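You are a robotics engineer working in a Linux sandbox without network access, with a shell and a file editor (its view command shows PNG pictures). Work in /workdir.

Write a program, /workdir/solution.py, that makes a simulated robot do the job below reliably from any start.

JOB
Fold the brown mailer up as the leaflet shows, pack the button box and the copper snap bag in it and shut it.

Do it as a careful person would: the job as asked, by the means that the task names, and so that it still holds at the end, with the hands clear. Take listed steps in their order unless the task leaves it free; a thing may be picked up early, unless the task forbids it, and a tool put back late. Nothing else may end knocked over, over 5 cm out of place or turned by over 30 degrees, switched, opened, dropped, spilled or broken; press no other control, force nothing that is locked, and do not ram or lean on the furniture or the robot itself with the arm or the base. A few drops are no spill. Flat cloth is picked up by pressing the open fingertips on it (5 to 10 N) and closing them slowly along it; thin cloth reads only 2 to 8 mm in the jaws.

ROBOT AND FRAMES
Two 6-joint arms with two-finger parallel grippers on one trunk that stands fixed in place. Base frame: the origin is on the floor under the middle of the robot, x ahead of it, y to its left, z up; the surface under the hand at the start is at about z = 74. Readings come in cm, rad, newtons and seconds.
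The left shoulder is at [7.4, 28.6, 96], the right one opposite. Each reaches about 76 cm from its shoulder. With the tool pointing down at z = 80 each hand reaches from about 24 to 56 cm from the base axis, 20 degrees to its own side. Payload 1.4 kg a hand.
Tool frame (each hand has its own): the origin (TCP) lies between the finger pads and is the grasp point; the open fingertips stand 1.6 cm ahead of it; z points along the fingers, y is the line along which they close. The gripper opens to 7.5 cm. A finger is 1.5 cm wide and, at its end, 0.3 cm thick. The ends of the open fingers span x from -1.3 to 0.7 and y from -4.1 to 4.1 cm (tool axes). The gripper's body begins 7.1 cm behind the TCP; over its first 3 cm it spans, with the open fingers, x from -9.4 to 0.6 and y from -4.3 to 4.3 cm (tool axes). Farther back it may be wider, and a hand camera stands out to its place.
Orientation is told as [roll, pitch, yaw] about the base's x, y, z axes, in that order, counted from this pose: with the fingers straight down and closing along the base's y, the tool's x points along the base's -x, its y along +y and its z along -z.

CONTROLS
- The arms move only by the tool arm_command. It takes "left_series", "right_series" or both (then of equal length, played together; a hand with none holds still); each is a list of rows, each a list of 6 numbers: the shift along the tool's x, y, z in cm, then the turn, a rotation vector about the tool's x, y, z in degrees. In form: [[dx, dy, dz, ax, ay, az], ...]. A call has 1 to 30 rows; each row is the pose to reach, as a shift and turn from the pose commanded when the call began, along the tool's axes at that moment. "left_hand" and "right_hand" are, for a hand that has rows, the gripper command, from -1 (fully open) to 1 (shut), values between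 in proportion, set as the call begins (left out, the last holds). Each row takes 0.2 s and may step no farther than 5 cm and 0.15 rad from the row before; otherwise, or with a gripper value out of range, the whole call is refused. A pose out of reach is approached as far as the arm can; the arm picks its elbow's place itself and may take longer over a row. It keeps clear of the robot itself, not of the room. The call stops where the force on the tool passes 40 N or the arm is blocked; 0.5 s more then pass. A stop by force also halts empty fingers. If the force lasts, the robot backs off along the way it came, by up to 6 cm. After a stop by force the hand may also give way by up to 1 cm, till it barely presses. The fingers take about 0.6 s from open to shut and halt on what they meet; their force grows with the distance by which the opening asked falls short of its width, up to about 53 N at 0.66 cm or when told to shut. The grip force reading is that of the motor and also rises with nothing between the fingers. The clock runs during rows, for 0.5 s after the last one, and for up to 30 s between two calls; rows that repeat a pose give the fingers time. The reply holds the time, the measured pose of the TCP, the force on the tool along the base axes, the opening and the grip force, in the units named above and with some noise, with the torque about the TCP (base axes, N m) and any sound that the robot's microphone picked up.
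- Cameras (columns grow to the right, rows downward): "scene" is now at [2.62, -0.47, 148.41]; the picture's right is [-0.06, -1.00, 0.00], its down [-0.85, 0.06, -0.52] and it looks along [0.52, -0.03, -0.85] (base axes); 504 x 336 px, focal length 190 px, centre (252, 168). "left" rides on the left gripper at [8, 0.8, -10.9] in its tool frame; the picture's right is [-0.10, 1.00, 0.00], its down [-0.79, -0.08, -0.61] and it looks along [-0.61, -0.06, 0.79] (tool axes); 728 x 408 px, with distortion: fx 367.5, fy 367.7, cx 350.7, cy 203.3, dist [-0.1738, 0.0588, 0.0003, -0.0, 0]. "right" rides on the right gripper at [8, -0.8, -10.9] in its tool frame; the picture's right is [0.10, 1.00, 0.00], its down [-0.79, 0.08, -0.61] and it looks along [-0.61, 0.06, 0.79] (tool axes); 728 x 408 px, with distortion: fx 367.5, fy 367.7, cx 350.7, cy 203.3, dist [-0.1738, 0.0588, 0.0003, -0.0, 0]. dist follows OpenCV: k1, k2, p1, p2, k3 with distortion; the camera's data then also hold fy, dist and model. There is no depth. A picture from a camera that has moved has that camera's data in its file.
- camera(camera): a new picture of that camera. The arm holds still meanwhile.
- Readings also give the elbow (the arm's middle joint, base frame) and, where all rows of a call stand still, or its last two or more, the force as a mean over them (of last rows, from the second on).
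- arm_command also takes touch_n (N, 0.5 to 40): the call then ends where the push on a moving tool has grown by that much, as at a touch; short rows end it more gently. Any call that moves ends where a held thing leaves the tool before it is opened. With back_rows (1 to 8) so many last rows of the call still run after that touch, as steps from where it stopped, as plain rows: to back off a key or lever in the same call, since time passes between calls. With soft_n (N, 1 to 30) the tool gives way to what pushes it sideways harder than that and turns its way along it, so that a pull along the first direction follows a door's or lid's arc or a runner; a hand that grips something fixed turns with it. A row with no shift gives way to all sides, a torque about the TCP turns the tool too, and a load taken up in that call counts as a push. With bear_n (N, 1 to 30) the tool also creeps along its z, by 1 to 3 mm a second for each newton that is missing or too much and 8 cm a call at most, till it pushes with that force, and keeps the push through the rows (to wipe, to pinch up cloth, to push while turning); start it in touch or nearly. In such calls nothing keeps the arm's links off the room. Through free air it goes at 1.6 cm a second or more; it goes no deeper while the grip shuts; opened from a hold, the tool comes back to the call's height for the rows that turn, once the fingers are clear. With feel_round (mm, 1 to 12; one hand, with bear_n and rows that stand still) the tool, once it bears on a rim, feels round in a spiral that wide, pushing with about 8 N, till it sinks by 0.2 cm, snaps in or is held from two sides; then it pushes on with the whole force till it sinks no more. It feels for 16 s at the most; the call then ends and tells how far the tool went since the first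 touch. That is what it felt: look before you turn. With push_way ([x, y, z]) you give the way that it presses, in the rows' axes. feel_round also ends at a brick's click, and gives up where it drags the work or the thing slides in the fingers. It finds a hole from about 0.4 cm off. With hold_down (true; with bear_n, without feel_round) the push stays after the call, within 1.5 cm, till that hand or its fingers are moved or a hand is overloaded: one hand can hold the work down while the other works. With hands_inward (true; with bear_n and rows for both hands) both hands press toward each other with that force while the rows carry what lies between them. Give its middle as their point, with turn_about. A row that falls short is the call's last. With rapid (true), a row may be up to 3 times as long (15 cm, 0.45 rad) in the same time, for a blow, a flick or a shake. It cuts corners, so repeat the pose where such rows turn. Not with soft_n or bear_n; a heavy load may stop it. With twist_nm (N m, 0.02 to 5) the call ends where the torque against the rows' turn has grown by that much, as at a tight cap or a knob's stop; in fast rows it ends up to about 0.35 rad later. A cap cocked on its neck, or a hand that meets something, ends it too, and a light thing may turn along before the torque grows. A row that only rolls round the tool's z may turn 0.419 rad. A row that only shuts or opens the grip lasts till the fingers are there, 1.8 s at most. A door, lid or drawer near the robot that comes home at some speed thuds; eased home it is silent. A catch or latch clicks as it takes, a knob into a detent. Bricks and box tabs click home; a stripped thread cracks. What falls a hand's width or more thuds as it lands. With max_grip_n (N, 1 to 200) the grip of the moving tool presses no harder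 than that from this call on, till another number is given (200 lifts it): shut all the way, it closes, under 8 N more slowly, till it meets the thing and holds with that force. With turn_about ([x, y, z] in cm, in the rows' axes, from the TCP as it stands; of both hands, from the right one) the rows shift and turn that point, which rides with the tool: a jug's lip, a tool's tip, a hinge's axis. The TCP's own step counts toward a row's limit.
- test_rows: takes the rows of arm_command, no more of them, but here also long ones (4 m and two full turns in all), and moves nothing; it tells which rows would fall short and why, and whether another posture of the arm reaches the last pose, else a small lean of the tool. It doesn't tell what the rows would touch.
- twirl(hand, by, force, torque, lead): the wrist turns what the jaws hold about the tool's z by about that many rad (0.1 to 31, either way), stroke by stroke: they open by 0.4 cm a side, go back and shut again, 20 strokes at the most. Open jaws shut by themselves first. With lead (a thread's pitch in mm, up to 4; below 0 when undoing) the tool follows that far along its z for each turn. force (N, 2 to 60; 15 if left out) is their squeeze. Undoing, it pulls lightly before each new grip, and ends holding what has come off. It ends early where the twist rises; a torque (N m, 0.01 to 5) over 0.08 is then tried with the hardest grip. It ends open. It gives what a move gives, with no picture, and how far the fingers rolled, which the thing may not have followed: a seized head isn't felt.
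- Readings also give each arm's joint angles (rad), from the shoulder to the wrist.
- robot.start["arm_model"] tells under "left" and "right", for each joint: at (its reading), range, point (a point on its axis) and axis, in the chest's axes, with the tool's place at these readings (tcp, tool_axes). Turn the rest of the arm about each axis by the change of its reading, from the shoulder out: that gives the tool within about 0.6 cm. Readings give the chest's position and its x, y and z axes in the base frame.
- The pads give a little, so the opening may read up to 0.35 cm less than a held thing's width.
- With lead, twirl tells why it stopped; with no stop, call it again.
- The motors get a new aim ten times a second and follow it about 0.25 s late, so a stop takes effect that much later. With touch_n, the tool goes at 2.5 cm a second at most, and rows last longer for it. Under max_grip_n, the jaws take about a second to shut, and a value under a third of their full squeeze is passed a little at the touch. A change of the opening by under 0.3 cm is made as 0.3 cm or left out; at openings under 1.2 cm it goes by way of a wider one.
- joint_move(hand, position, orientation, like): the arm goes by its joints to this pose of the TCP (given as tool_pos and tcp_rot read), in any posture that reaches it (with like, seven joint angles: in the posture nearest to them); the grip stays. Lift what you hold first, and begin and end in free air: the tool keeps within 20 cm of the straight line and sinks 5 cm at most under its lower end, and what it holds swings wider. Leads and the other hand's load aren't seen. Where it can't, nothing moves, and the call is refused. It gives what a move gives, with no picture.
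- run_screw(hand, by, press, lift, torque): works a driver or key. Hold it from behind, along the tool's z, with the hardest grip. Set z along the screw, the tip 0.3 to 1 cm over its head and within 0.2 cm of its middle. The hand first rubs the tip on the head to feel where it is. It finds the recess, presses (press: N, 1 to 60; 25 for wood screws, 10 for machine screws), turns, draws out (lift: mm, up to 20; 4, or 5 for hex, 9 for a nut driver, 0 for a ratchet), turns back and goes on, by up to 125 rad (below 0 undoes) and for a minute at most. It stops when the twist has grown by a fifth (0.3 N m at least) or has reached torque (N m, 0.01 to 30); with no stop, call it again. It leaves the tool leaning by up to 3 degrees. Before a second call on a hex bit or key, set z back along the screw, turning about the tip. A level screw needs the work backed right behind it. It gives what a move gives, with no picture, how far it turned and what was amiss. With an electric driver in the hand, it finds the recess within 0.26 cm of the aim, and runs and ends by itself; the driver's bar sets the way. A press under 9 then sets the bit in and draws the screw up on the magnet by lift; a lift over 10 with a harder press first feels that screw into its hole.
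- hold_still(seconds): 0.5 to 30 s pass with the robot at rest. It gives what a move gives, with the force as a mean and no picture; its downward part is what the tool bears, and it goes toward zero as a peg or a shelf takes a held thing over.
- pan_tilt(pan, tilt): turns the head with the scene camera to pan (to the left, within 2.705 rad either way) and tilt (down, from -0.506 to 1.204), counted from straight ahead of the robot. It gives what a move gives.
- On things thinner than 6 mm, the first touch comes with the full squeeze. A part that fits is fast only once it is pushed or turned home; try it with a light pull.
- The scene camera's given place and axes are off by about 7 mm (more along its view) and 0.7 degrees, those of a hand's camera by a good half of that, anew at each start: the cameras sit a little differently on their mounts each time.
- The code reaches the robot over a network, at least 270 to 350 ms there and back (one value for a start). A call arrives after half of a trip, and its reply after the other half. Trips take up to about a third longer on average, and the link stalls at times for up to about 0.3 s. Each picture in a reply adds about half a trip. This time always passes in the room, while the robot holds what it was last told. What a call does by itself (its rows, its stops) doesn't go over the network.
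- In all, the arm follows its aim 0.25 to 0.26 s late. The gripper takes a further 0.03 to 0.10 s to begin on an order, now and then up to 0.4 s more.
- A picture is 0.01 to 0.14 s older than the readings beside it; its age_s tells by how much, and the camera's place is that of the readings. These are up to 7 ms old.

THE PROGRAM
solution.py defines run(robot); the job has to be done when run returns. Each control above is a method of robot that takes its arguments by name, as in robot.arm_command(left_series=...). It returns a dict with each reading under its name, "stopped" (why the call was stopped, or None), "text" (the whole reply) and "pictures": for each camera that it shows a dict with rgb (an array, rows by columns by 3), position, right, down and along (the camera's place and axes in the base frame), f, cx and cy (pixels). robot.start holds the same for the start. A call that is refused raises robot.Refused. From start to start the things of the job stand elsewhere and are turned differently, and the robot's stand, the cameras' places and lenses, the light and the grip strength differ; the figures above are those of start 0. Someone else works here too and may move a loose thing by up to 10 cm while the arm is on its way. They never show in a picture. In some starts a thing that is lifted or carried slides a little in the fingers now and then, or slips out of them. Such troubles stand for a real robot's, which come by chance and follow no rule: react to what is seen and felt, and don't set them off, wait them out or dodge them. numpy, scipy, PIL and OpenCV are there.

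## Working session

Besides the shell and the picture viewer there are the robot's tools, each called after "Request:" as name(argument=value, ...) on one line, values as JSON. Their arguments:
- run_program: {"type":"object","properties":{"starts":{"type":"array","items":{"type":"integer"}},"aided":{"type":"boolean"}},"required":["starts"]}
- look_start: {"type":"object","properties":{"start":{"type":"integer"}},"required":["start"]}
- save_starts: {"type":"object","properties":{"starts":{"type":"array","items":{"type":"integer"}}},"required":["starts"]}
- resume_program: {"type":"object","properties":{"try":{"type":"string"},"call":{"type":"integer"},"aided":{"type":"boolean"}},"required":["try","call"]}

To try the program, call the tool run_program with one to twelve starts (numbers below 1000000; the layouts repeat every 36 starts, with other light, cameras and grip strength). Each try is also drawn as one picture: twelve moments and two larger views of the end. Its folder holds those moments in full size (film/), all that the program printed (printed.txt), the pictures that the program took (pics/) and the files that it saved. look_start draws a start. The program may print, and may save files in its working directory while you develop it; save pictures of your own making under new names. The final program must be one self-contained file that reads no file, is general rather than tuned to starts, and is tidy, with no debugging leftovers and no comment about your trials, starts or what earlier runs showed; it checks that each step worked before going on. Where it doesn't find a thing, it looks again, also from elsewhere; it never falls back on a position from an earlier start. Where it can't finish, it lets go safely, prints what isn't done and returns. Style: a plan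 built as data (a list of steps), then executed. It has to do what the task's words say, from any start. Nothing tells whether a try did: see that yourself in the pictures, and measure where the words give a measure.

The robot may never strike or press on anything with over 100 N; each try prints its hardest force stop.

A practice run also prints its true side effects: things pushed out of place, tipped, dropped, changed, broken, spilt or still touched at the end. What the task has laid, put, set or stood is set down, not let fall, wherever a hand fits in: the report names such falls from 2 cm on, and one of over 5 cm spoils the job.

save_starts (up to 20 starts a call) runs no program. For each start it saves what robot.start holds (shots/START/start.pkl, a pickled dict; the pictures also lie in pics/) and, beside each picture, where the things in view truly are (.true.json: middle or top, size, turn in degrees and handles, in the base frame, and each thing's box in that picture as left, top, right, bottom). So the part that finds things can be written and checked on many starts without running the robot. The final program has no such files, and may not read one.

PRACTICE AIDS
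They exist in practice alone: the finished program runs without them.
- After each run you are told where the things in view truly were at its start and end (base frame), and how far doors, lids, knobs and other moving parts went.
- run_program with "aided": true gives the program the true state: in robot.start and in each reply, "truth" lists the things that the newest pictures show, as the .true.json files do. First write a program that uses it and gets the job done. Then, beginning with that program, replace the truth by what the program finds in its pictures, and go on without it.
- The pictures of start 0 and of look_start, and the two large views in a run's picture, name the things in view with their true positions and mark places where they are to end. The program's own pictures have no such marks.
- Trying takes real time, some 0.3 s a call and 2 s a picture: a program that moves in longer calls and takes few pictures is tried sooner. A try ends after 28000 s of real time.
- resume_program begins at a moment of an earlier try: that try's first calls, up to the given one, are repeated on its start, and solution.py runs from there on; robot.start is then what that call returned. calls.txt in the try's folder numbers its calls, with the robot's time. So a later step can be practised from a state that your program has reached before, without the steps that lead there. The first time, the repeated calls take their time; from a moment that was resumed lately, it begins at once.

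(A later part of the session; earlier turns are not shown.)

```bash
cd /workdir; cat src/d_hands.py
```

```text
# --------------------------------------------------------------------------------------- the hands

class Hands:
    """Leads the two tools along Aims, given what is known of the errors in their readings."""

    def __init__(self, robot):
        self.robot, self.reply, self.clicks, self.adrift = robot, robot.start, 0, set()
        self.errors = {hand: np.zeros(12) for hand in HANDS}
        self.way = {hand: np.zeros(6) for hand in HANDS}
        self.command = {hand: self.read(hand) for hand in HANDS}
        self.goal = {hand: Aim(self.true(hand)) for hand in HANDS}

    def call(self, control, **arguments):
        try:
            reply = getattr(self.robot, control)(**arguments)
        except self.robot.Refused as refusal:
            raise Trouble(f'{control} was refused: {refusal}')
        if 'left_tool_pos' in reply:
            self.reply = reply
        self.clicks += 'click' in reply['text']
        return reply

    def wait(self, seconds):
        self.call('hold_still', seconds=seconds)

    def gap(self, hand):
        return self.reply[f'{hand}_finger_gap']

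    def read(self, hand):
        R = Rotation.from_euler('xyz', self.reply[f'{hand}_tcp_rot']).as_matrix() @ TOOL_DOWN
        return pose(self.reply[f'{hand}_tool_pos'], R)

    def true(self, hand):
        q = joints_for(hand, self.read(hand))[0]
        lag = np.degrees(joints_for(hand, self.command[hand])[0] - q)
        load = STIFFNESS * (lag - np.clip(lag, -FRICTION, FRICTION))
        return true_pose(hand, q - np.radians(SAG * load), self.way[hand], self.errors[hand])

    def joints(self, hand, aim):
        """Joint angles to ask for, so that the tool comes to the aim and exerts its wrench."""
        T = aim.T
        for _ in range(3):
            T = T @ inverse(true_pose(hand, joints_for(hand, T)[0], 0, self.errors[hand])) @ aim.T
        q = joints_for(hand, T)[0]
        return q + np.radians((1 / STIFFNESS + SAG) * joint_torques(hand, q, aim.wrench))

    def swing_to(self, hand, T):
        """Go by the robot's own joint move, which needs no knowledge of the last command."""
        turn = Rotation.from_matrix(T[:3, :3] @ TOOL_DOWN).as_euler('xyz')
        self.call('joint_move', hand=hand, position=T[:3, 3].tolist(), orientation=turn.tolist())
        self.command[hand] = T
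        self.goal[hand] = Aim(self.true(hand))
        self.adrift.discard(hand)

    def move(self, paths, gaps=None, shift=1.5, turn=5.7, **options):
        """Go through the Aims of one hand or both; False if a held thing left the tool on the way."""
        commands = {}
        for hand, aims in eased(self.goal, in_step(self.goal, paths, shift, turn)).items():
            last, commands[hand] = self.joints(hand, self.goal[hand]), []
            for aim in aims:
                q = self.joints(hand, aim)
                self.way[hand], last = np.clip(self.way[hand] + np.degrees(q - last) / 0.15, -1, 1), q
                q = np.clip(q + np.radians((FRICTION + PLAY) * self.way[hand]), *(JOINT_RANGE + [0.01, -0.01]).T)
                commands[hand].append(Aim(forward(hand, q)))
            self.goal[hand] = aims[-1]
        options.update({f'{hand}_hand': float(np.clip(1 - gap / 3.75, -1, 1)) for hand, gap in (gaps or {}).items()})
        stop = self.play(commands, options)
        if stop:
            self.goal = {hand: Aim(self.true(hand)) for hand in HANDS}
        if stop and 'held thing' not in stop:
            raise Trouble(stop)
        return not stop

    def play(self, rows, options):
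        """Send commanded poses, and go on after a jolt or two; gives the reason if it had to stop."""
        jolts = 0
        while any(rows.values()):
            rows = in_step({hand: Aim(T) for hand, T in self.command.items()}, rows, 4.9, 8.5)
            series = {f'{hand}_series': [untwist(inverse(self.command[hand]) @ row.T).tolist() for row in path[:30]]
                      for hand, path in rows.items()}
            reply = self.call('arm_command', **series, **options)
            stop = reply['stopped']
            self.adrift |= {hand for hand in rows if f'{hand} hand out of reach' in reply['text']}
            if not stop:
                self.command.update({hand: path[:30][-1].T for hand, path in rows.items()})
                rows = {hand: path[30:] for hand, path in rows.items()}
                if max(map(float, re.findall(r'short by ([\d.]+) cm', reply['text'])), default=0) > 2.5:
                    self.command.update({hand: self.read(hand) for hand in self.adrift})
                    return 'a pose was out of reach'
                continue
            row, jolts = re.search(r'row (\d+)', stop), jolts + 1
            rows = {hand: rows[hand][int(row[1]) - 1:] if row and hand in rows else [Aim(T)]
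                    for hand, T in self.command.items()}
            self.command = {hand: self.read(hand) for hand in HANDS}
            if jolts > 2 or not row or 'force' not in stop:
                return stop
            back = in_step({hand: Aim(T) for hand, T in self.command.items()},
                           {hand: path[:1] for hand, path in rows.items()}, 1.2, 3)
            rows = {hand: back[hand] + path[1:] for hand, path in rows.items()}
```

```bash
cd /workdir; sed -n 100,140p src/d_hands.py; cat src/e_vision.py
```

```text
                           {hand: path[:1] for hand, path in rows.items()}, 1.2, 3)
            rows = {hand: back[hand] + path[1:] for hand, path in rows.items()}


# ---------------------------------------------------------------------------------------- pictures

def make_marks():
    """Points along the panels' edges and round the two slots: owner, point, way out of the card."""
    slots = [np.array([(8 * s, -1.1), (8 * s, 1.1), (8.41 * s, 1.1), (8.41 * s, -1.1)][::s]) for s in (1, -1)]
    owners, points, outward = [], [], []
    for owner, loop in [*enumerate(OUTLINES), *((0, slot) for slot in slots)]:
        for a, b in zip(loop, np.roll(loop, -1, 0)):
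            count = max(1, round(np.linalg.norm(b - a) / 0.5))
            owners += [owner] * count
            points += [[*(a + (b - a) * (k + 0.5) / count), 0] for k in range(count)]
            outward += [cross([*unit(b - a), 0], UP)] * count
    return np.array(owners), np.array(points), np.array(outward)


MARK_OWNER, MARKS, MARK_OUT = make_marks()
MARK_IN_SLOT = (MARK_OWNER == 0) & (np.abs(MARKS[:, :2]) < [8.6, 2]).all(1)


def first_panel(frames, eye, points):
    """The panel that the ray to each point meets first (-1: none), and at what share of the way."""
    found, share = np.full(len(points), -1), np.full(len(points), np.inf)
    for i, F in enumerate(frames):
        start, rays = (eye - F[:3, 3]) @ F[:3, :3], (points - eye) @ F[:3, :3]
        t = (np.sign(start[2]) * CARD / 2 - start[2]) / (rays[:, 2] + 1e-12)
        hits = start[:2] + t[:, None] * rays[:, :2]
        k = np.flatnonzero((t > 0) & (t < share) & (hits > OUTLINES[i].min(0)).all(1)
                           & (hits < OUTLINES[i].max(0)).all(1))
        k = k[inside(OUTLINES[i], hits[k])]
        found[k], share[k] = i, t[k]
    return found, share


def camera_pose(picture):
    return pose(picture['position'], frame(picture['along'], np.asarray(picture['right'])))


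class Sheet:
    """A level grid over the table, on which pictures are laid out as if seen from above."""

    def __init__(self, middle, half, scale, height=0.):
        self.corner, self.scale, self.z = np.asarray(middle[:2]) - half, scale, TABLE + height
        self.shape = tuple((2 * scale * np.broadcast_to(half, 2)).astype(int) + 1)
        self.points = self.at(grid(*map(np.arange, self.shape)))

    def at(self, cells):
        return np.c_[self.corner + np.atleast_2d(cells) / self.scale, np.full(len(np.atleast_2d(cells)), self.z)]

    def shadow(self, eye, frames):
        """The mailer's panels as cast on the sheet from an eye."""
        mask = np.zeros(self.shape, np.float32)
        for F, outline in zip(frames, OUTLINES):
            rays = outline @ F[:3, :2].T + F[:3, 3] - eye
            cast = eye[:2] + rays[:, :2] * (self.z - eye[2]) / rays[:, 2:]
            cv2.fillPoly(mask, [((cast - self.corner)[:, ::-1] * self.scale * 16).astype(np.int32)], 1, shift=4)
        return mask


class View:
    """A picture.  Hue, the log of green over red, is low on the table, higher on card, highest on grey."""

    def __init__(self, camera, picture):
        self.camera, self.given = camera, camera_pose(picture)
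        self.focal = np.array([picture['f'], picture.get('fy', picture['f'])])
        self.centre, self.distortion = np.array([picture['cx'], picture['cy']]), picture.get('dist', (0, 0))
        rgb = picture['rgb'].astype(np.float32) + 5
        red, green, blue = np.moveaxis(rgb, 2, 0)
        red[:] = np.where(red > 254, np.maximum(red, green * (green / blue)**0.65), red)    # mend burnt-out red
        rgb = gaussian_filter(rgb, (0.7, 0.7, 0))
        soft = np.log(gaussian_filter(rgb, (0.8, 0.8, 0)))
        self.light, self.hue, self.blue = np.log(rgb[..., 1]), soft[..., 1] - soft[..., 0], soft[..., 2] - soft[..., 0]
        self.free = np.pad(np.ones(np.array(self.hue.shape) - 4, np.float32), 2)
        self.C, self.table_hue, self.card_hue = self.given, None, None

    def project(self, points):
        seen = (points - self.C[:3, 3]) @ self.C[:3, :3]
        flat = seen[:, :2] / np.maximum(seen[:, 2:], 0.01)
        flat /= np.maximum(1, np.linalg.norm(flat, axis=1, keepdims=True) / 2)
        r2 = (flat**2).sum(1, keepdims=True)
        return flat * (1 + self.distortion[0] * r2 + self.distortion[1] * r2**2) * self.focal + self.centre

    @staticmethod
    def sample(image, pixels):
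        return map_coordinates(image, [pixels[..., 1], pixels[..., 0]], order=1)

    def hide(self, parts):
        """Leave out what these convex parts of the arms cover."""
        for part in parts:
            part = part[(part - self.C[:3, 3]) @ self.C[:3, 2] > 2]
            if len(part) > 2:
                hull = cv2.convexHull(self.project(part).astype(np.int32))
                cv2.fillConvexPoly(self.free, hull, 0)
                cv2.polylines(self.free, [hull], True, 0, 7 if self.camera == 'scene' else 25)

    def lay(self, sheet, *images):
        pixels = self.project(sheet.points)
        return [self.sample(image, pixels).reshape(sheet.shape) for image in images]

    def learn_hues(self, middle):
        """Split the brown round a point into table and card."""
        hue, blue, free = self.lay(Sheet(middle, 30, 2), self.hue, self.blue, self.free)
        hue = hue[(free > 0.5) & (blue < -0.25) & (hue > -0.55) & (hue < -0.06)]
        if len(hue) < 200:
            raise Trouble('the table is not in view')
        tones = np.percentile(hue, [10, 90])
        for _ in range(4):
            tones = np.array([np.median(hue[hue <= tones.mean()]), np.median(hue[hue >= tones.mean()])])
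        self.table_hue, self.card_hue = tones

    def cardness(self):
        """1 on card, -1 on other things, 0 where the arms are."""
        off = (self.hue - self.card_hue) / 0.075
        return np.clip(2 - 2 * np.maximum(np.abs(off), (self.blue + 0.5) / 0.3), -1, 1) * self.free

    def seek(self, M, folds, reach, turns, pull=0.):
        """The pose near M at which the mailer's outline covers most card, and the share covered."""
        frames, small, large = panel_frames(folds), Sheet(M[:3, 3], 40, 2), Sheet(M[:3, 3], 40 + reach, 2)
        card, free = self.lay(large, self.cardness(), self.free)
        shifts = Sheet([0, 0], reach, 2).points * [1, 1, 0]
        best = -np.inf
        for turn in turns:
            turned = M @ pose(0 * UP, rot(UP, turn))
            shadow = small.shadow(self.C[:3, 3], turned @ frames)
            scores = cv2.matchTemplate(card, shadow, cv2.TM_CCORR).ravel()
            scores -= pull * ((shifts**2).sum(1) + turn**2 / 9)
            k = scores.argmax()
            if scores[k] > best:
                seen = cv2.matchTemplate(free, shadow, cv2.TM_CCORR).ravel()[k]
                best, result = scores[k], (pose(shifts[k]) @ turned, scores[k] / max(seen, shadow.sum() / 3))
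        return result

    def edges(self, frames, among=slice(None)):
        """The marks that should show: owner, point, pixel, normal in the picture, whether card is behind."""
        eye = self.C[:3, 3]
        facing = np.einsum('ij,ij->i', frames[:, :3, 2], eye - frames[:, :3, 3])
        k = np.arange(len(MARKS))[among]
        local = MARKS[k] + np.outer(np.sign(facing[MARK_OWNER[k]]), UP) * CARD / 2
        points = place_points(frames, MARK_OWNER[k], local)
        pixels = self.project(points)
        ok = (self.sample(self.free, pixels) > 0.5) & (
            np.abs(facing[MARK_OWNER[k]]) > 0.17 * np.linalg.norm(points - eye, axis=1))
        k, local, points, pixels = k[ok], local[ok], points[ok], pixels[ok]
        owners = MARK_OWNER[k]
        out, up = np.einsum('nij,nj->ni', frames[owners, :3, :3], MARK_OUT[k]), frames[owners, :3, 2]
        along = self.project(points + 0.05 * np.cross(up, out)) - pixels
        normals = along[:, ::-1] * [1, -1] / np.linalg.norm(along, axis=1, keepdims=True)
        spread = ((self.project(points + 0.05 * out) - pixels) * normals).sum(1, keepdims=True) / 0.05
        normals *= np.sign(spread)
        aside = out * np.clip(2.5 / np.abs(spread), 0.2, 2)
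        front = first_panel(frames, eye, points - aside)[0]
        behind, share = first_panel(frames, eye, points + aside)
        alike = np.abs(np.einsum('ij,ij->i', up, frames[behind, :3, 2])) > 0.9
        ok = (front == owners) & (first_panel(frames, eye, points - 0.1 * out)[0] == owners) & np.where(
            MARK_IN_SLOT[k], np.abs(spread[:, 0]) > 7, (behind < 0) | ((share > 0.97) & ~alike))
        return owners[ok], local[ok], pixels[ok], normals[ok], ((behind >= 0) & ~MARK_IN_SLOT[k])[ok]

    def contrast(self, pixels, normals, on_card):
        """How much like an edge of the card the picture is at these pixels."""
        step = self.sample(self.light, pixels - normals) - self.sample(self.light, pixels + normals)
        inner, outer = (self.sample(self.hue, pixels + k * normals) - self.card_hue for k in (-2.5, 2.5))
        tint = np.abs(self.sample(self.hue, pixels - normals) - self.sample(self.hue, pixels + normals))
        ok = (np.abs(inner) < 0.09) & np.where(on_card, np.abs(outer) < 0.09, np.abs(outer) > np.abs(inner) + 0.025)
        return ok * (self.sample(self.free, pixels) > 0.5) * (np.abs(step) + np.where(on_card, 0, tint))

    def match(self, frames, reach):
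        """Marks with an edge within reach (cm): owner, point, pixel of the edge, normal, reach in pixels."""
        owners, local, pixels, normals, on_card = self.edges(frames)
        distance = np.linalg.norm(place_points(frames, owners, local) - self.C[:3, 3], axis=1)
        span = np.maximum(reach * self.focal[0] / distance, 2)
        ticks = np.linspace(-1, 1, 2 * int(span.max(initial=2) * 1.5) + 1)
        offsets = span[:, None] * ticks
        contrast = self.contrast(pixels[:, None] + offsets[..., None] * normals[:, None], normals[:, None],
                                 on_card[:, None])
        before, here, after = contrast[:, :-2], contrast[:, 1:-1], contrast[:, 2:]
        worth = np.minimum(here, 0.2) * (here >= before) * (here >= after) * (1 - ticks[1:-1]**2 / 2)
        k = np.arange(len(owners)), worth.argmax(1)
        between = (before[k] - after[k]) / (before[k] - 2 * here[k] + after[k] - 1e-9) / 2
        offset = offsets[:, 1:-1][k] + np.clip(between, -0.5, 0.5) * span * (ticks[1] - ticks[0])
        ok = worth[k] > 0.03
        self.found, self.expected = ok.sum(), len(ok)
        return owners[ok], local[ok], (pixels + offset[:, None] * normals)[ok], normals[ok], span[ok]


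# -------------------------------------------------------------------------- the state of the world

ERRORS = {'left': slice(0, 18), 'right': slice(18, 36), 'scene': slice(36, 42)}
STAND, FOLDS, KNOWN = slice(42, 45), slice(45, 61), 61
ARM_SPREAD = [1, 1, 1, 2, 2, 2, 0.8, 0.5, 0.4, 0.4, 0.8, 0.6, 0.25, 0.25, 0.6, 0.2, 0.2, 0.2]
SCENE_SPREAD = [0.7, 0.7, 1.2, 0.7, 0.7, 0.7]
JITTER = np.array([0.06, 0.06, 0.06, 0.12, 0.12, 0.12])


def state_frames(state):
    return on_table(*state[STAND]) @ panel_frames(dict(zip(NAMES[1:], state[FOLDS])))


class Eyes:
    """Fits the mailer's pose and folds, and the errors of the arms and cameras, to pictures."""

    def __init__(self, hands):
        self.hands, self.hues = hands, {}
        self.state = np.zeros(KNOWN)
        self.spread = np.diag(np.square(2 * ARM_SPREAD + SCENE_SPREAD + [1] * 19))
        pictures = hands.robot.start['pictures']
        self.mounts = {hand: inverse(hands.read(hand)) @ camera_pose(pictures[hand]) for hand in HANDS}

    def place(self, view, errors):
        if view.camera == 'scene':
            return view.given @ twist(errors)
        mount = self.mounts[view.camera]
        q = joints_for(view.camera, view.given @ inverse(mount))[0]
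        return true_pose(view.camera, q, view.way, errors) @ mount @ twist(errors[12:])

    def take(self, camera):
        view = View(camera, self.hands.call('camera', camera=camera)['pictures'][camera])
        view.way, view.C = self.hands.way.get(camera), None
        view.C = self.place(view, self.state[ERRORS[camera]])
        for hand in HANDS:
            parts = arm_parts(hand, self.hands.true(hand), self.hands.gap(hand))
            view.hide(parts[:3] if hand == camera else parts)
        view.table_hue, view.card_hue = self.hues.get(camera, (None, None))
        return view

    def misfit(self, view, state, jitter, matches):
        """Distances of the marks from their edges, and their derivatives by the state and by the jitter."""
        owners, local, pixels, normals, _ = matches
        errors, frames = state[ERRORS[view.camera]], state_frames(state)
        C = self.place(view, errors)
        view.C = C @ twist(jitter)
        points = place_points(frames, owners, local)
        here = view.project(points)
        slope = np.column_stack([((view.project(points + 1e-3 * e) - here) * normals).sum(1) / 1e-3 for e in (X, Y, UP)])
        turning = lambda centre: np.radians(np.cross(points - centre, slope))
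        by_jitter = -np.c_[slope @ C[:3, :3], turning(C[:3, 3]) @ C[:3, :3]]
        by_state = np.zeros((len(points), KNOWN))
        by_state[:, ERRORS[view.camera]] = by_jitter @ np.column_stack(
            [untwist(inverse(C) @ self.place(view, errors + 1e-3 * e)) / 1e-3 for e in np.eye(len(errors))])
        by_state[:, STAND] = np.c_[slope[:, :2], turning(frames[0, :3, 3])[:, 2]]
        for i, F in enumerate(frames[1:], 1):
            by_state[:, FOLDS.start + i - 1] = CARRIES[i, owners] * (
                turning(apply(F, CREASE_POINT[i])) @ F[:3, :3] @ CREASE_AXIS[i])
        return ((here - pixels) * normals).sum(1), by_state, by_jitter

    def fit(self, views, spread, reaches, hints=()):
        """The likeliest state, with its spread; hints are first matches for each view."""
        mean = np.r_[self.state, np.zeros(6 * len(views))]
        known = block_diag(np.linalg.inv(spread), *[np.diag(JITTER**-2)] * len(views))
        x, jitters = mean.copy(), [slice(KNOWN + 6 * k, KNOWN + 6 * k + 6) for k in range(len(views))]
        for reach in [None] * bool(hints) + list(reaches):
            matches = [view.match(state_frames(x), reach) for view in views] if reach else hints
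            for _ in range(2):
                curve, slope = known.copy(), known @ (x - mean)
                for view, jitter, match in zip(views, jitters, matches):
                    J = np.zeros((len(match[0]), len(x)))
                    distance, J[:, :KNOWN], J[:, jitter] = self.misfit(view, x, x[jitter], match)
                    weight = 1 / (1 + (3 * distance / match[-1])**2) / 1.5**2
                    curve += J.T @ (weight[:, None] * J)
                    slope += J.T @ (weight * distance)
                x = x - np.linalg.solve(curve, slope)
            for view, jitter in zip(views, jitters):
                view.C = self.place(view, x[ERRORS[view.camera]]) @ twist(x[jitter])
        return x[:KNOWN], np.linalg.inv(curve)[:KNOWN, :KNOWN]

    def find_blank(self, view):
        """Begin with the flat blank, wherever it lies in the head's view."""
        view.learn_hues([45, 0])
        M, share = view.seek(on_table(45, 0, 0), {}, 30, range(0, 360, 6))
        if share < 0.5:
            raise Trouble('the blank is not to be seen')
        self.state[STAND] = *M[:2, 3], yaw_of(M)
        self.spread[STAND, STAND], self.spread[FOLDS, FOLDS] = np.diag([9, 9, 36]), 0.01 * np.eye(len(NAMES) - 1)
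        self.calibrate(view)

    def calibrate(self, view):
        """Learn from one view of the flat blank; False if its edges were not made out."""
        M = on_table(*self.state[STAND])
        if view.camera not in self.hues:
            view.learn_hues(apply(M, [0, 6, 0]))
        seeming = view.seek(M, {}, 9, range(-12, 13, 2), pull=1)[0]
        owners, local, pixels, normals, _ = view.edges(seeming @ panel_frames({}))
        hint = owners, local, pixels, normals, np.full(len(owners), 200)
        state, spread = self.fit([view], self.spread, (1.6, 1, 0.6, 0.35, 0.2), [hint])
        if view.found < max(50, 0.55 * view.expected):
            return False
        self.state, self.spread = state, spread
        self.hues[view.camera] = view.table_hue, view.card_hue
        for hand in HANDS:
            self.hands.errors[hand] = state[ERRORS[hand]]
            self.hands.goal[hand] = Aim(self.hands.true(hand))
        return True
```

```bash
cd /workdir; cat src/f_items.py src/g_job.py src/h_place.py
```

```text
# ------------------------------------------------------------------------------ the things to pack

def box_looks(x, y, top, body):
    """Contrast with the table of a white label with a blue stripe and a yellow disc."""
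    stripe, disc = top * (y > 0.65), np.hypot(x + 2.3, y + 0.75) < 1.05
    return {'hue': 0.3 * body, 'haze': 0.3 * body - 0.55 * disc, 'light': 0.7 * top - 0.6 * stripe}


def bag_looks(x, y, top, body):
    """Contrast with the table of clear film round a heap of glinting snaps, with an empty header."""
    snaps = top * (x < 2.25)
    return {'hue': 0.07 * top - 0.16 * snaps, 'haze': 0.17 * top - 0.07 * snaps, 'grain': 0.11 * snaps}


class Item:
    """A thing to pack.  Its frame T lies on the surface under its middle, x along its long side."""

    def __init__(self, name, hand, size, gaps, berth, looks, level, likeness):
        self.name, self.hand, self.size = name, hand, np.array(size)
        self.gaps, self.berth = gaps, berth     # least and most opening while it is held; its u in the box
        self.looks, self.level, self.likeness = looks, level, likeness
        self.T, self.in_hand, self.moved, self.packed = None, None, False, False

    def points(self, T):
        return apply(T, grid(np.linspace(-0.5, 0.5, 7), np.linspace(-0.5, 0.5, 5), [1]) * self.size)

    def seek(self, view, middle, half, scale, floor=0.):
        """The pose at which the picture is most like the item, and how much so (up to 1)."""
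        sheet, cells = Sheet(middle, np.add(half, 6), scale, floor + self.level), Sheet([0, 0], 6, scale)
        blur = lambda image, cm: gaussian_filter(np.float32(image), cm * scale)
        light, hue, blue, free = (blur(image, 0.15) for image in
                                  view.lay(sheet, view.light, view.hue, view.blue, view.free))
        if free.max() < 0.9:
            return None, 0.
        seen = {'light': light, 'hue': hue, 'haze': blue - hue, 'grain': blur((light - blur(light, 0.5))**2, 0.3)**0.5}
        seen = {name: (image - np.median(image[free > 0.9])) * (free > 0.9) for name, image in seen.items()}
        ray = view.C[:3, 3] - sheet.points.mean(0)

        def match(yaw):
            x, y, _ = (cells.points @ rot(UP, yaw)).T.reshape(3, *cells.shape)
            covers = lambda at, rim=0: np.float32(np.maximum(np.abs(x - at[0]) - self.size[0] / 2,
                                                             np.abs(y - at[1]) - self.size[1] / 2) < rim)
            top, foot, near = covers((0, 0)), covers(ray @ rot(UP, yaw) * self.level / ray[2]), covers((0, 0), 1.4)
            mean = lambda image, weights: cv2.matchTemplate(image, weights, cv2.TM_CCORR) / near.sum()
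            scores = 0
            for name, model in self.looks(x, y, top, np.maximum(top, foot)).items():
                model = blur(model, 0.15 + 0.3 / scale)
                model = near * (model - model[near > 0].mean())
                variance = mean(seen[name]**2, near) - mean(seen[name], near)**2
                scores += 2 / 3 * mean(seen[name], model) / (variance + model[near > 0].var())
            cell = np.unravel_index(scores.argmax(), scores.shape)
            return scores.max(), yaw, *sheet.at(np.add(cell, 6 * scale))[0, :2]

        yaw = max(map(match, range(0, 360, 15)))[1]
        score, yaw, x, y = max(map(match, range(yaw - 10, yaw + 11, 2)))
        return pose(floor * UP) @ on_table(x, y, yaw), score

    def find(self, view):
        T, score = self.seek(view, [48, 0], [30, 62], 2)
        self.T = T if score > self.likeness else None
        return self.T is not None


def make_items():
    return [Item('button box', 'right', (7.5, 4.5, 1.8), (3.4, 5.2), 2.3, box_looks, 1.8, 0.66),
            Item('copper snap bag', 'left', (8.8, 5.1, 1.7), (0.17, 2.), -3.5, bag_looks, 1.2, 0.5)]


# ------------------------------------------------------------------------------ looking and moving

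LOOKOUT = {hand: sighting(hand, np.array([43, 0, 79]), 25, 10, -50, 45) for hand in HANDS}
CALIBRATION_VIEWS = [(25, 10, -50, 45), (20, 0, -110, 34), (20, 20, -30, 34), (55, 20, 30, 34), (40, 0, 30, 26)]
BLANK_MIDDLE = np.array([0, 6, 0])


class Room:
    """The table: its near edge, how far it is clear ahead, and where other things stand on it."""

    def __init__(self, view, own_points):
        self.sheet = sheet = Sheet([50, 0], np.array([35, 75]), 1)
        x, y, _ = sheet.points.T.reshape(3, *sheet.shape)
        hue, free = view.lay(sheet, gaussian_filter(view.hue, 1), view.free)
        own = (cKDTree(own_points[:, :2]).query(sheet.points[:, :2])[0] < 3).reshape(sheet.shape)
        known = (free > 0.5) & ~own
        wood, other = (known & (sign * (np.abs(hue - view.table_hue) - limit) > 0) for sign, limit in ((-1, 0.11), (1, 0.16)))
        share = lambda part, axis: (wood & part).sum(axis) / ((known & part).sum(axis) + 1)
        self.edge = x[np.argmax(share(np.abs(y) < 40, 1) > 0.6), 0] + 1
        ends = y[0, share((x > self.edge) & (x < self.edge + 35), 0) > 0.5]
        table = (x > self.edge) & (y > ends.min(initial=0)) & (y < ends.max(initial=0))
        clutter = table & other
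        self.far = x[((clutter & (np.abs(y) < 25)).sum(1) > 8) & (x[:, 0] > self.edge + 25), 0].min(initial=85)
        self.space = distance_transform_edt(np.pad(table & ~clutter & (free > 0.5), 1))[1:-1, 1:-1]
        self.obstacles = np.vstack([sheet.points[clutter.ravel()] + h * UP for h in range(1, 14, 3)])

    def margin(self, points):
        """How far points keep from the table's edges and from other things."""
        return map_coordinates(self.space, (points[:, :2] - self.sheet.corner).T, order=1)


class Job:
    """What is known of the mailer, the things and the room, and ways to move among them."""

    def __init__(self, robot):
        self.hands = Hands(robot)
        self.eyes = Eyes(self.hands)
        self.items, self.room, self.load, self.pressed = make_items(), None, None, False

    @property
    def M(self):
        return on_table(*self.eyes.state[STAND])

    @property
    def folds(self):
        return dict(zip(NAMES[1:], self.eyes.state[FOLDS]))

    def obstacles(self, without=None):
        things = [item.points(item.T) for item in self.items if item.T is not None and item is not without]
        return np.vstack([mailer_points(self.M, self.folds), self.room.obstacles, *things])

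    def route(self, hand, aim, gap, others):
        """The simplest way through the air that keeps clear of everything, else the clearest."""
        start, tree = self.hands.goal[hand], cKDTree(others)
        load = self.load.points(self.load.in_hand) if self.load and self.load.hand == hand else np.zeros((0, 3))

        def clearance(T):
            points = np.vstack([arm_points(hand, T, gap), apply(T, load)])
            return min(tree.query(points, distance_upper_bound=4)[0].min(), points[:, 2].min() - TABLE,
                       reach_margin(hand, T) + 3)

        ends = [(end.T[:3, 3], clearance(end.T)) for end in (start, aim)]
        wanted = lambda T: min(3, *(there + 0.25 * np.linalg.norm(T[:3, 3] - at) for at, there in ends)) - 0.4
        best = -np.inf, None
        for vias in ([], [aim.up(8)], [start.up(8)], [start.up(8), aim.up(8)], [start.back(8), aim.back(8)],
                     [start.up(16), aim.up(16)], [LOOKOUT[hand]], [start.up(8), LOOKOUT[hand], aim.up(8)]):
            if all(reach_margin(hand, via.T) > 0 for via in vias):
                stops = [start, *vias, aim]
                path = [T for a, b in zip(stops, stops[1:]) for T in joint_path(hand, a.T, b.T, 0.09)]
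                slack = min(clearance(T) - wanted(T) for T in path)
                best = max(best, (slack, path), key=lambda option: option[0])
                if slack > 0:
                    break
        return [Aim(T) for T in best[1]]

    def fly(self, aims, gaps=None):
        """Go through free air to Aims in the base frame."""
        paths, hands = {}, self.hands
        for hand, aim in aims.items():
            other = OTHER[hand]
            others = [self.obstacles(self.load), arm_points(other, aims.get(other, hands.goal[other]).T, 4)]
            paths[hand] = self.route(hand, aim, (gaps or {}).get(hand, hands.gap(hand)), np.vstack(others))
        hands.move(paths, gaps, 4.6, 8)
        for hand in aims:
            if hand in hands.adrift or np.linalg.norm((hands.read(hand) - hands.command[hand])[:3, 3]) > 2.5:
                with contextlib.suppress(Trouble):
                    hands.swing_to(hand, hands.command[hand])

    def to(self, hand, aim, gap):
        """Fly to an Aim in the mailer's frame."""
        self.fly({hand: self.M @ aim}, {hand: gap})

    def both(self, paths, gaps=None, **options):
        """Go through Aims in the mailer's frame, to their end even if the card leaves the fingers."""
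        paths = {hand: [self.M @ aim for aim in path] for hand, path in paths.items()}
        if not self.hands.move(paths, gaps, **options):
            self.hands.move({hand: path[-1:] for hand, path in paths.items()}, gaps, **options)

    def do(self, hand, path, gap=None, **options):
        self.both({hand: path}, None if gap is None else {hand: gap}, **options)

    def let_go(self):
        """Set down what is carried, ease the fingers and draw back each hand that is near something."""
        hands, tree = self.hands, cKDTree(self.obstacles())
        for hand in HANDS:
            here = Aim(hands.true(hand))
            if self.load and self.load.hand == hand:
                here = here.up(min(0, TABLE + 2 - here.T[2, 3]))
                self.load.T, self.load = None, None
            if min(tree.query(here.T[:3, 3])[0], here.T[2, 3] - TABLE) < 5:
                gap = {hand: min(7.5, hands.gap(hand) + 2)}
                for path, gaps in (([here], None), ([here] * 3, gap), ([here.back(4), here.back(6).up(4)], None)):
                    with contextlib.suppress(Trouble):
                        hands.move({hand: path}, gaps, max_grip_n=200 if gaps else 30)

    def survey(self):
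        """Find the blank, the things and the free table, and learn the errors of the arms and cameras."""
        for hand in HANDS:
            self.hands.swing_to(hand, PARKED[hand].T)
        self.hands.call('pan_tilt', pan=0., tilt=1.)
        view = self.eyes.take('scene')
        self.eyes.find_blank(view)
        for item in self.items:
            item.find(view)
        own = [item.points(item.T) for item in self.items if item.T is not None]
        self.room = Room(view, np.vstack([mailer_points(self.M, {}), *own]))
        middle = np.clip(apply(self.M, BLANK_MIDDLE), [41, -8, 0], [48, 8, TABLE])
        for sight in CALIBRATION_VIEWS:
            self.fly({hand: sighting(hand, middle - 2 * SIDE[hand] * Y, *sight) for hand in HANDS})
            for hand in HANDS:
                self.eyes.calibrate(self.eyes.take(hand))

    def look(self, changes):
        """See where the mailer is now, and how far these folds have gone; changes: name -> range."""
        self.fly(LOOKOUT, dict.fromkeys(HANDS, 0))
        self.eyes.track([self.eyes.take(camera) for camera in ('scene', *HANDS)], changes)

    def find(self, item):
        """Look for a thing with the head, the arms out of its way in turn, and then with the hands."""
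        for aims, cameras in ((PARKED, ['scene']), (LOOKOUT, ['scene', *HANDS])):
            self.fly(aims)
            if any(item.find(self.eyes.take(camera)) for camera in cameras):
                return
        raise Trouble(f'the {item.name} is not to be seen')


# ------------------------------------------------------------------------------ placing the mailer

FACING = on_table(43.5, 0, -90)     # the front wall towards the robot, for all but the first folds
NOTCH, SHOULDER, FRONT_WAIST, BACK_WAIST, THUMB_CUT = np.array([     # hollow corners; where to come down
    [(10, 11.65, 0), (12.3, 12.3, 0)], [(7.9, 21.45, 0), (9.5, 22.6, 0)], [(13.85, -5.95, 0), (15.3, -7.4, 0)],
    [(13.85, 5.95, 0), (15.3, 7.4, 0)], [(0, -10.8, 0), (0, -13, 0)]])
CAGES = [(a * [s, 1, 1], b * [-s, 1, 1])[::order]
         for a, b in ((FRONT_WAIST, SHOULDER), (FRONT_WAIST, BACK_WAIST), (NOTCH, NOTCH), (THUMB_CUT, SHOULDER))
         for s in (1, -1) for order in (1, -1)]


def sideways(job):
    """The pose in which the front wall lies before one hand and the lid before the other."""
    x = min(max(job.room.edge + 12, 38), job.room.far - 24.5)
    return on_table(x, 0, 0 if abs(yaw_of(job.M)) < 90 else 180) @ pose(-BLANK_MIDDLE)


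def lies_at(job, goal, shift, turn):
    off = inverse(goal) @ job.M
    return np.linalg.norm(off[:2, 3]) < shift and abs(yaw_of(off)) < turn


def glide(start, goal, pivot, count=16):
    """Poses on the table from one to another, along which the pivot goes straight."""
    a, b, turn = apply(start, pivot), apply(goal, pivot), wrap(yaw_of(goal) - yaw_of(start))
    return [on_table(*(a + (b - a) * k)[:2], yaw_of(start) + turn * k) @ pose(-pivot) for k in np.linspace(0, 1, count)]


def posts(cage, M, corner=0, height=0., down=0., squeeze=0., before=None):
    """Aims that stand the edges of the shut fingers flat on the table, in two corners of the blank.

    When they come sliding from the pose before, they also push against the table's friction.
    """
    points, aims = [apply(M, spots[corner]) + height * UP for spots in cage], []
    for hand, spots, point, facing in zip(HANDS, cage, points, points[::-1]):
        slide = 0 * UP if before is None else point - apply(before, spots[corner])
        out = (point - arm_base(hand)) * [1, 1, 0]
        lean = np.interp(np.linalg.norm(out), [45, 60], [0, 30])
        camera = SIDE[hand] * cross(out, UP)
        if np.linalg.norm(cage[0][0] - cage[1][0]) < 25:      # so close, the wrists have to lean apart
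            out, lean, camera = SIDE[hand] * Y, 15, -X
        aims.append(tip_on(point, unit(out) * sind(lean) - UP * cosd(lean), camera,
                           squeeze * unit(facing - point) + down * (0.6 * slide / (np.linalg.norm(slide) + 0.1) - UP)))
    return aims


def cage_holds(job, cage, M):
    """Whether both hands can stand in these corners, on the table and clear of each other."""
    for corner in (1, 0):
        aims = dict(zip(HANDS, posts(cage, M, corner)))
        if (job.room.margin(apply(M, [spots[corner] for spots in cage])).min() < 1.5
                or min(reach_margin(hand, aim.T) for hand, aim in aims.items()) < 4):
            return False
    left, right = (arm_points(hand, aim.T, 0) for hand, aim in aims.items())
    return cKDTree(left).query(right)[0].min() > 5


def plan_drag(job):
    """The pair of corners by which the blank gets farthest towards its place, and its poses on the way."""
    goal = sideways(job)
    shifted = pose(apply(goal, BLANK_MIDDLE) + 4 * X - apply(job.M, BLANK_MIDDLE)) @ job.M
    for end in (goal, shifted):
        poses = glide(job.M, end, BLANK_MIDDLE)
        cage, way = max(((cage, list(itertools.takewhile(lambda M: cage_holds(job, cage, M), poses)))
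                         for cage in CAGES), key=lambda option: len(option[1]))
        if len(way) > 3:
            return cage, way
    raise Trouble('the blank cannot be reached from two sides')


def drag_blank(job):
    """Stand two fingertips in hollow corners of the flat blank and slide it between them."""
    cage, way = plan_drag(job)
    first, last = way[0], way[-1]
    go = lambda *stops, **options: job.hands.move(dict(zip(HANDS, zip(*stops))), **options)
    job.fly(dict(zip(HANDS, posts(cage, first, 1, 4))), dict.fromkeys(HANDS, 0))
    go(posts(cage, first, 1, 0.5), posts(cage, first, 1, 0, 4), posts(cage, first, 0, 0, 4, 2),
       posts(cage, first, 0, 0, 4, 4), shift=0.8)
    go(*(posts(cage, M, 0, 0, 4, 2.5, before) for before, M in zip(way, way[1:])))
    job.eyes.state[STAND] = *last[:2, 3], yaw_of(last)
    go(posts(cage, last, 0, 0, 2), posts(cage, last, 1, 0.5), posts(cage, last, 1, 5))


def turn_box(job, goal):
    """Slide the box by its standing front wall, as far towards a pose as one grip goes."""
    poses, options = glide(job.M, goal, 0 * UP), []
    behind = mailer_points(np.eye(4), job.folds)
    behind = cKDTree(behind[behind[:, 1] > 2])

    def room(hand, M, grip):
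        clear = min(behind.query(apply(inverse(M), arm_points(hand, M @ aim.T, 3)))[0].min() for aim in (grip, grip.up(6)))
        return min(reach_margin(hand, M @ grip.T), reach_margin(hand, M @ grip.up(6).T) + 4, 4 * clear - 4)

    for hand, camera_side, u in itertools.product(HANDS, (1, -1), (-4, 4)):
        grip = tip_aim([u, -HALF_WIDTH - 3.5 * cosd(job.folds['front']), 3.6], -UP, camera_side * X)
        margins = list(itertools.takewhile(lambda margin: margin > 6, (room(hand, M, grip) for M in poses)))
        options.append((len(margins), min(margins, default=0), hand, grip))
    count, _, hand, grip = max(options, key=lambda option: option[:2])
    if count < 3:
        raise Trouble('the front wall is out of reach')
    job.to(hand, grip.up(6), 3)
    job.do(hand, [grip])
    job.do(hand, [grip] * 3, 0, max_grip_n=200)
    job.do(hand, [inverse(job.M) @ M @ grip.up(0.2) for M in poses[:count]])
    job.eyes.state[STAND] = *poses[count - 1][:2, 3], yaw_of(poses[count - 1])
    job.do(hand, [grip])
    job.do(hand, [grip] * 2, 3)
    job.do(hand, [grip.up(7)], shift=2.5)


def lay_sideways(job):
    if job.folds['front'] > 60:
        turn_box(job, sideways(job))
    else:
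        drag_blank(job)
```

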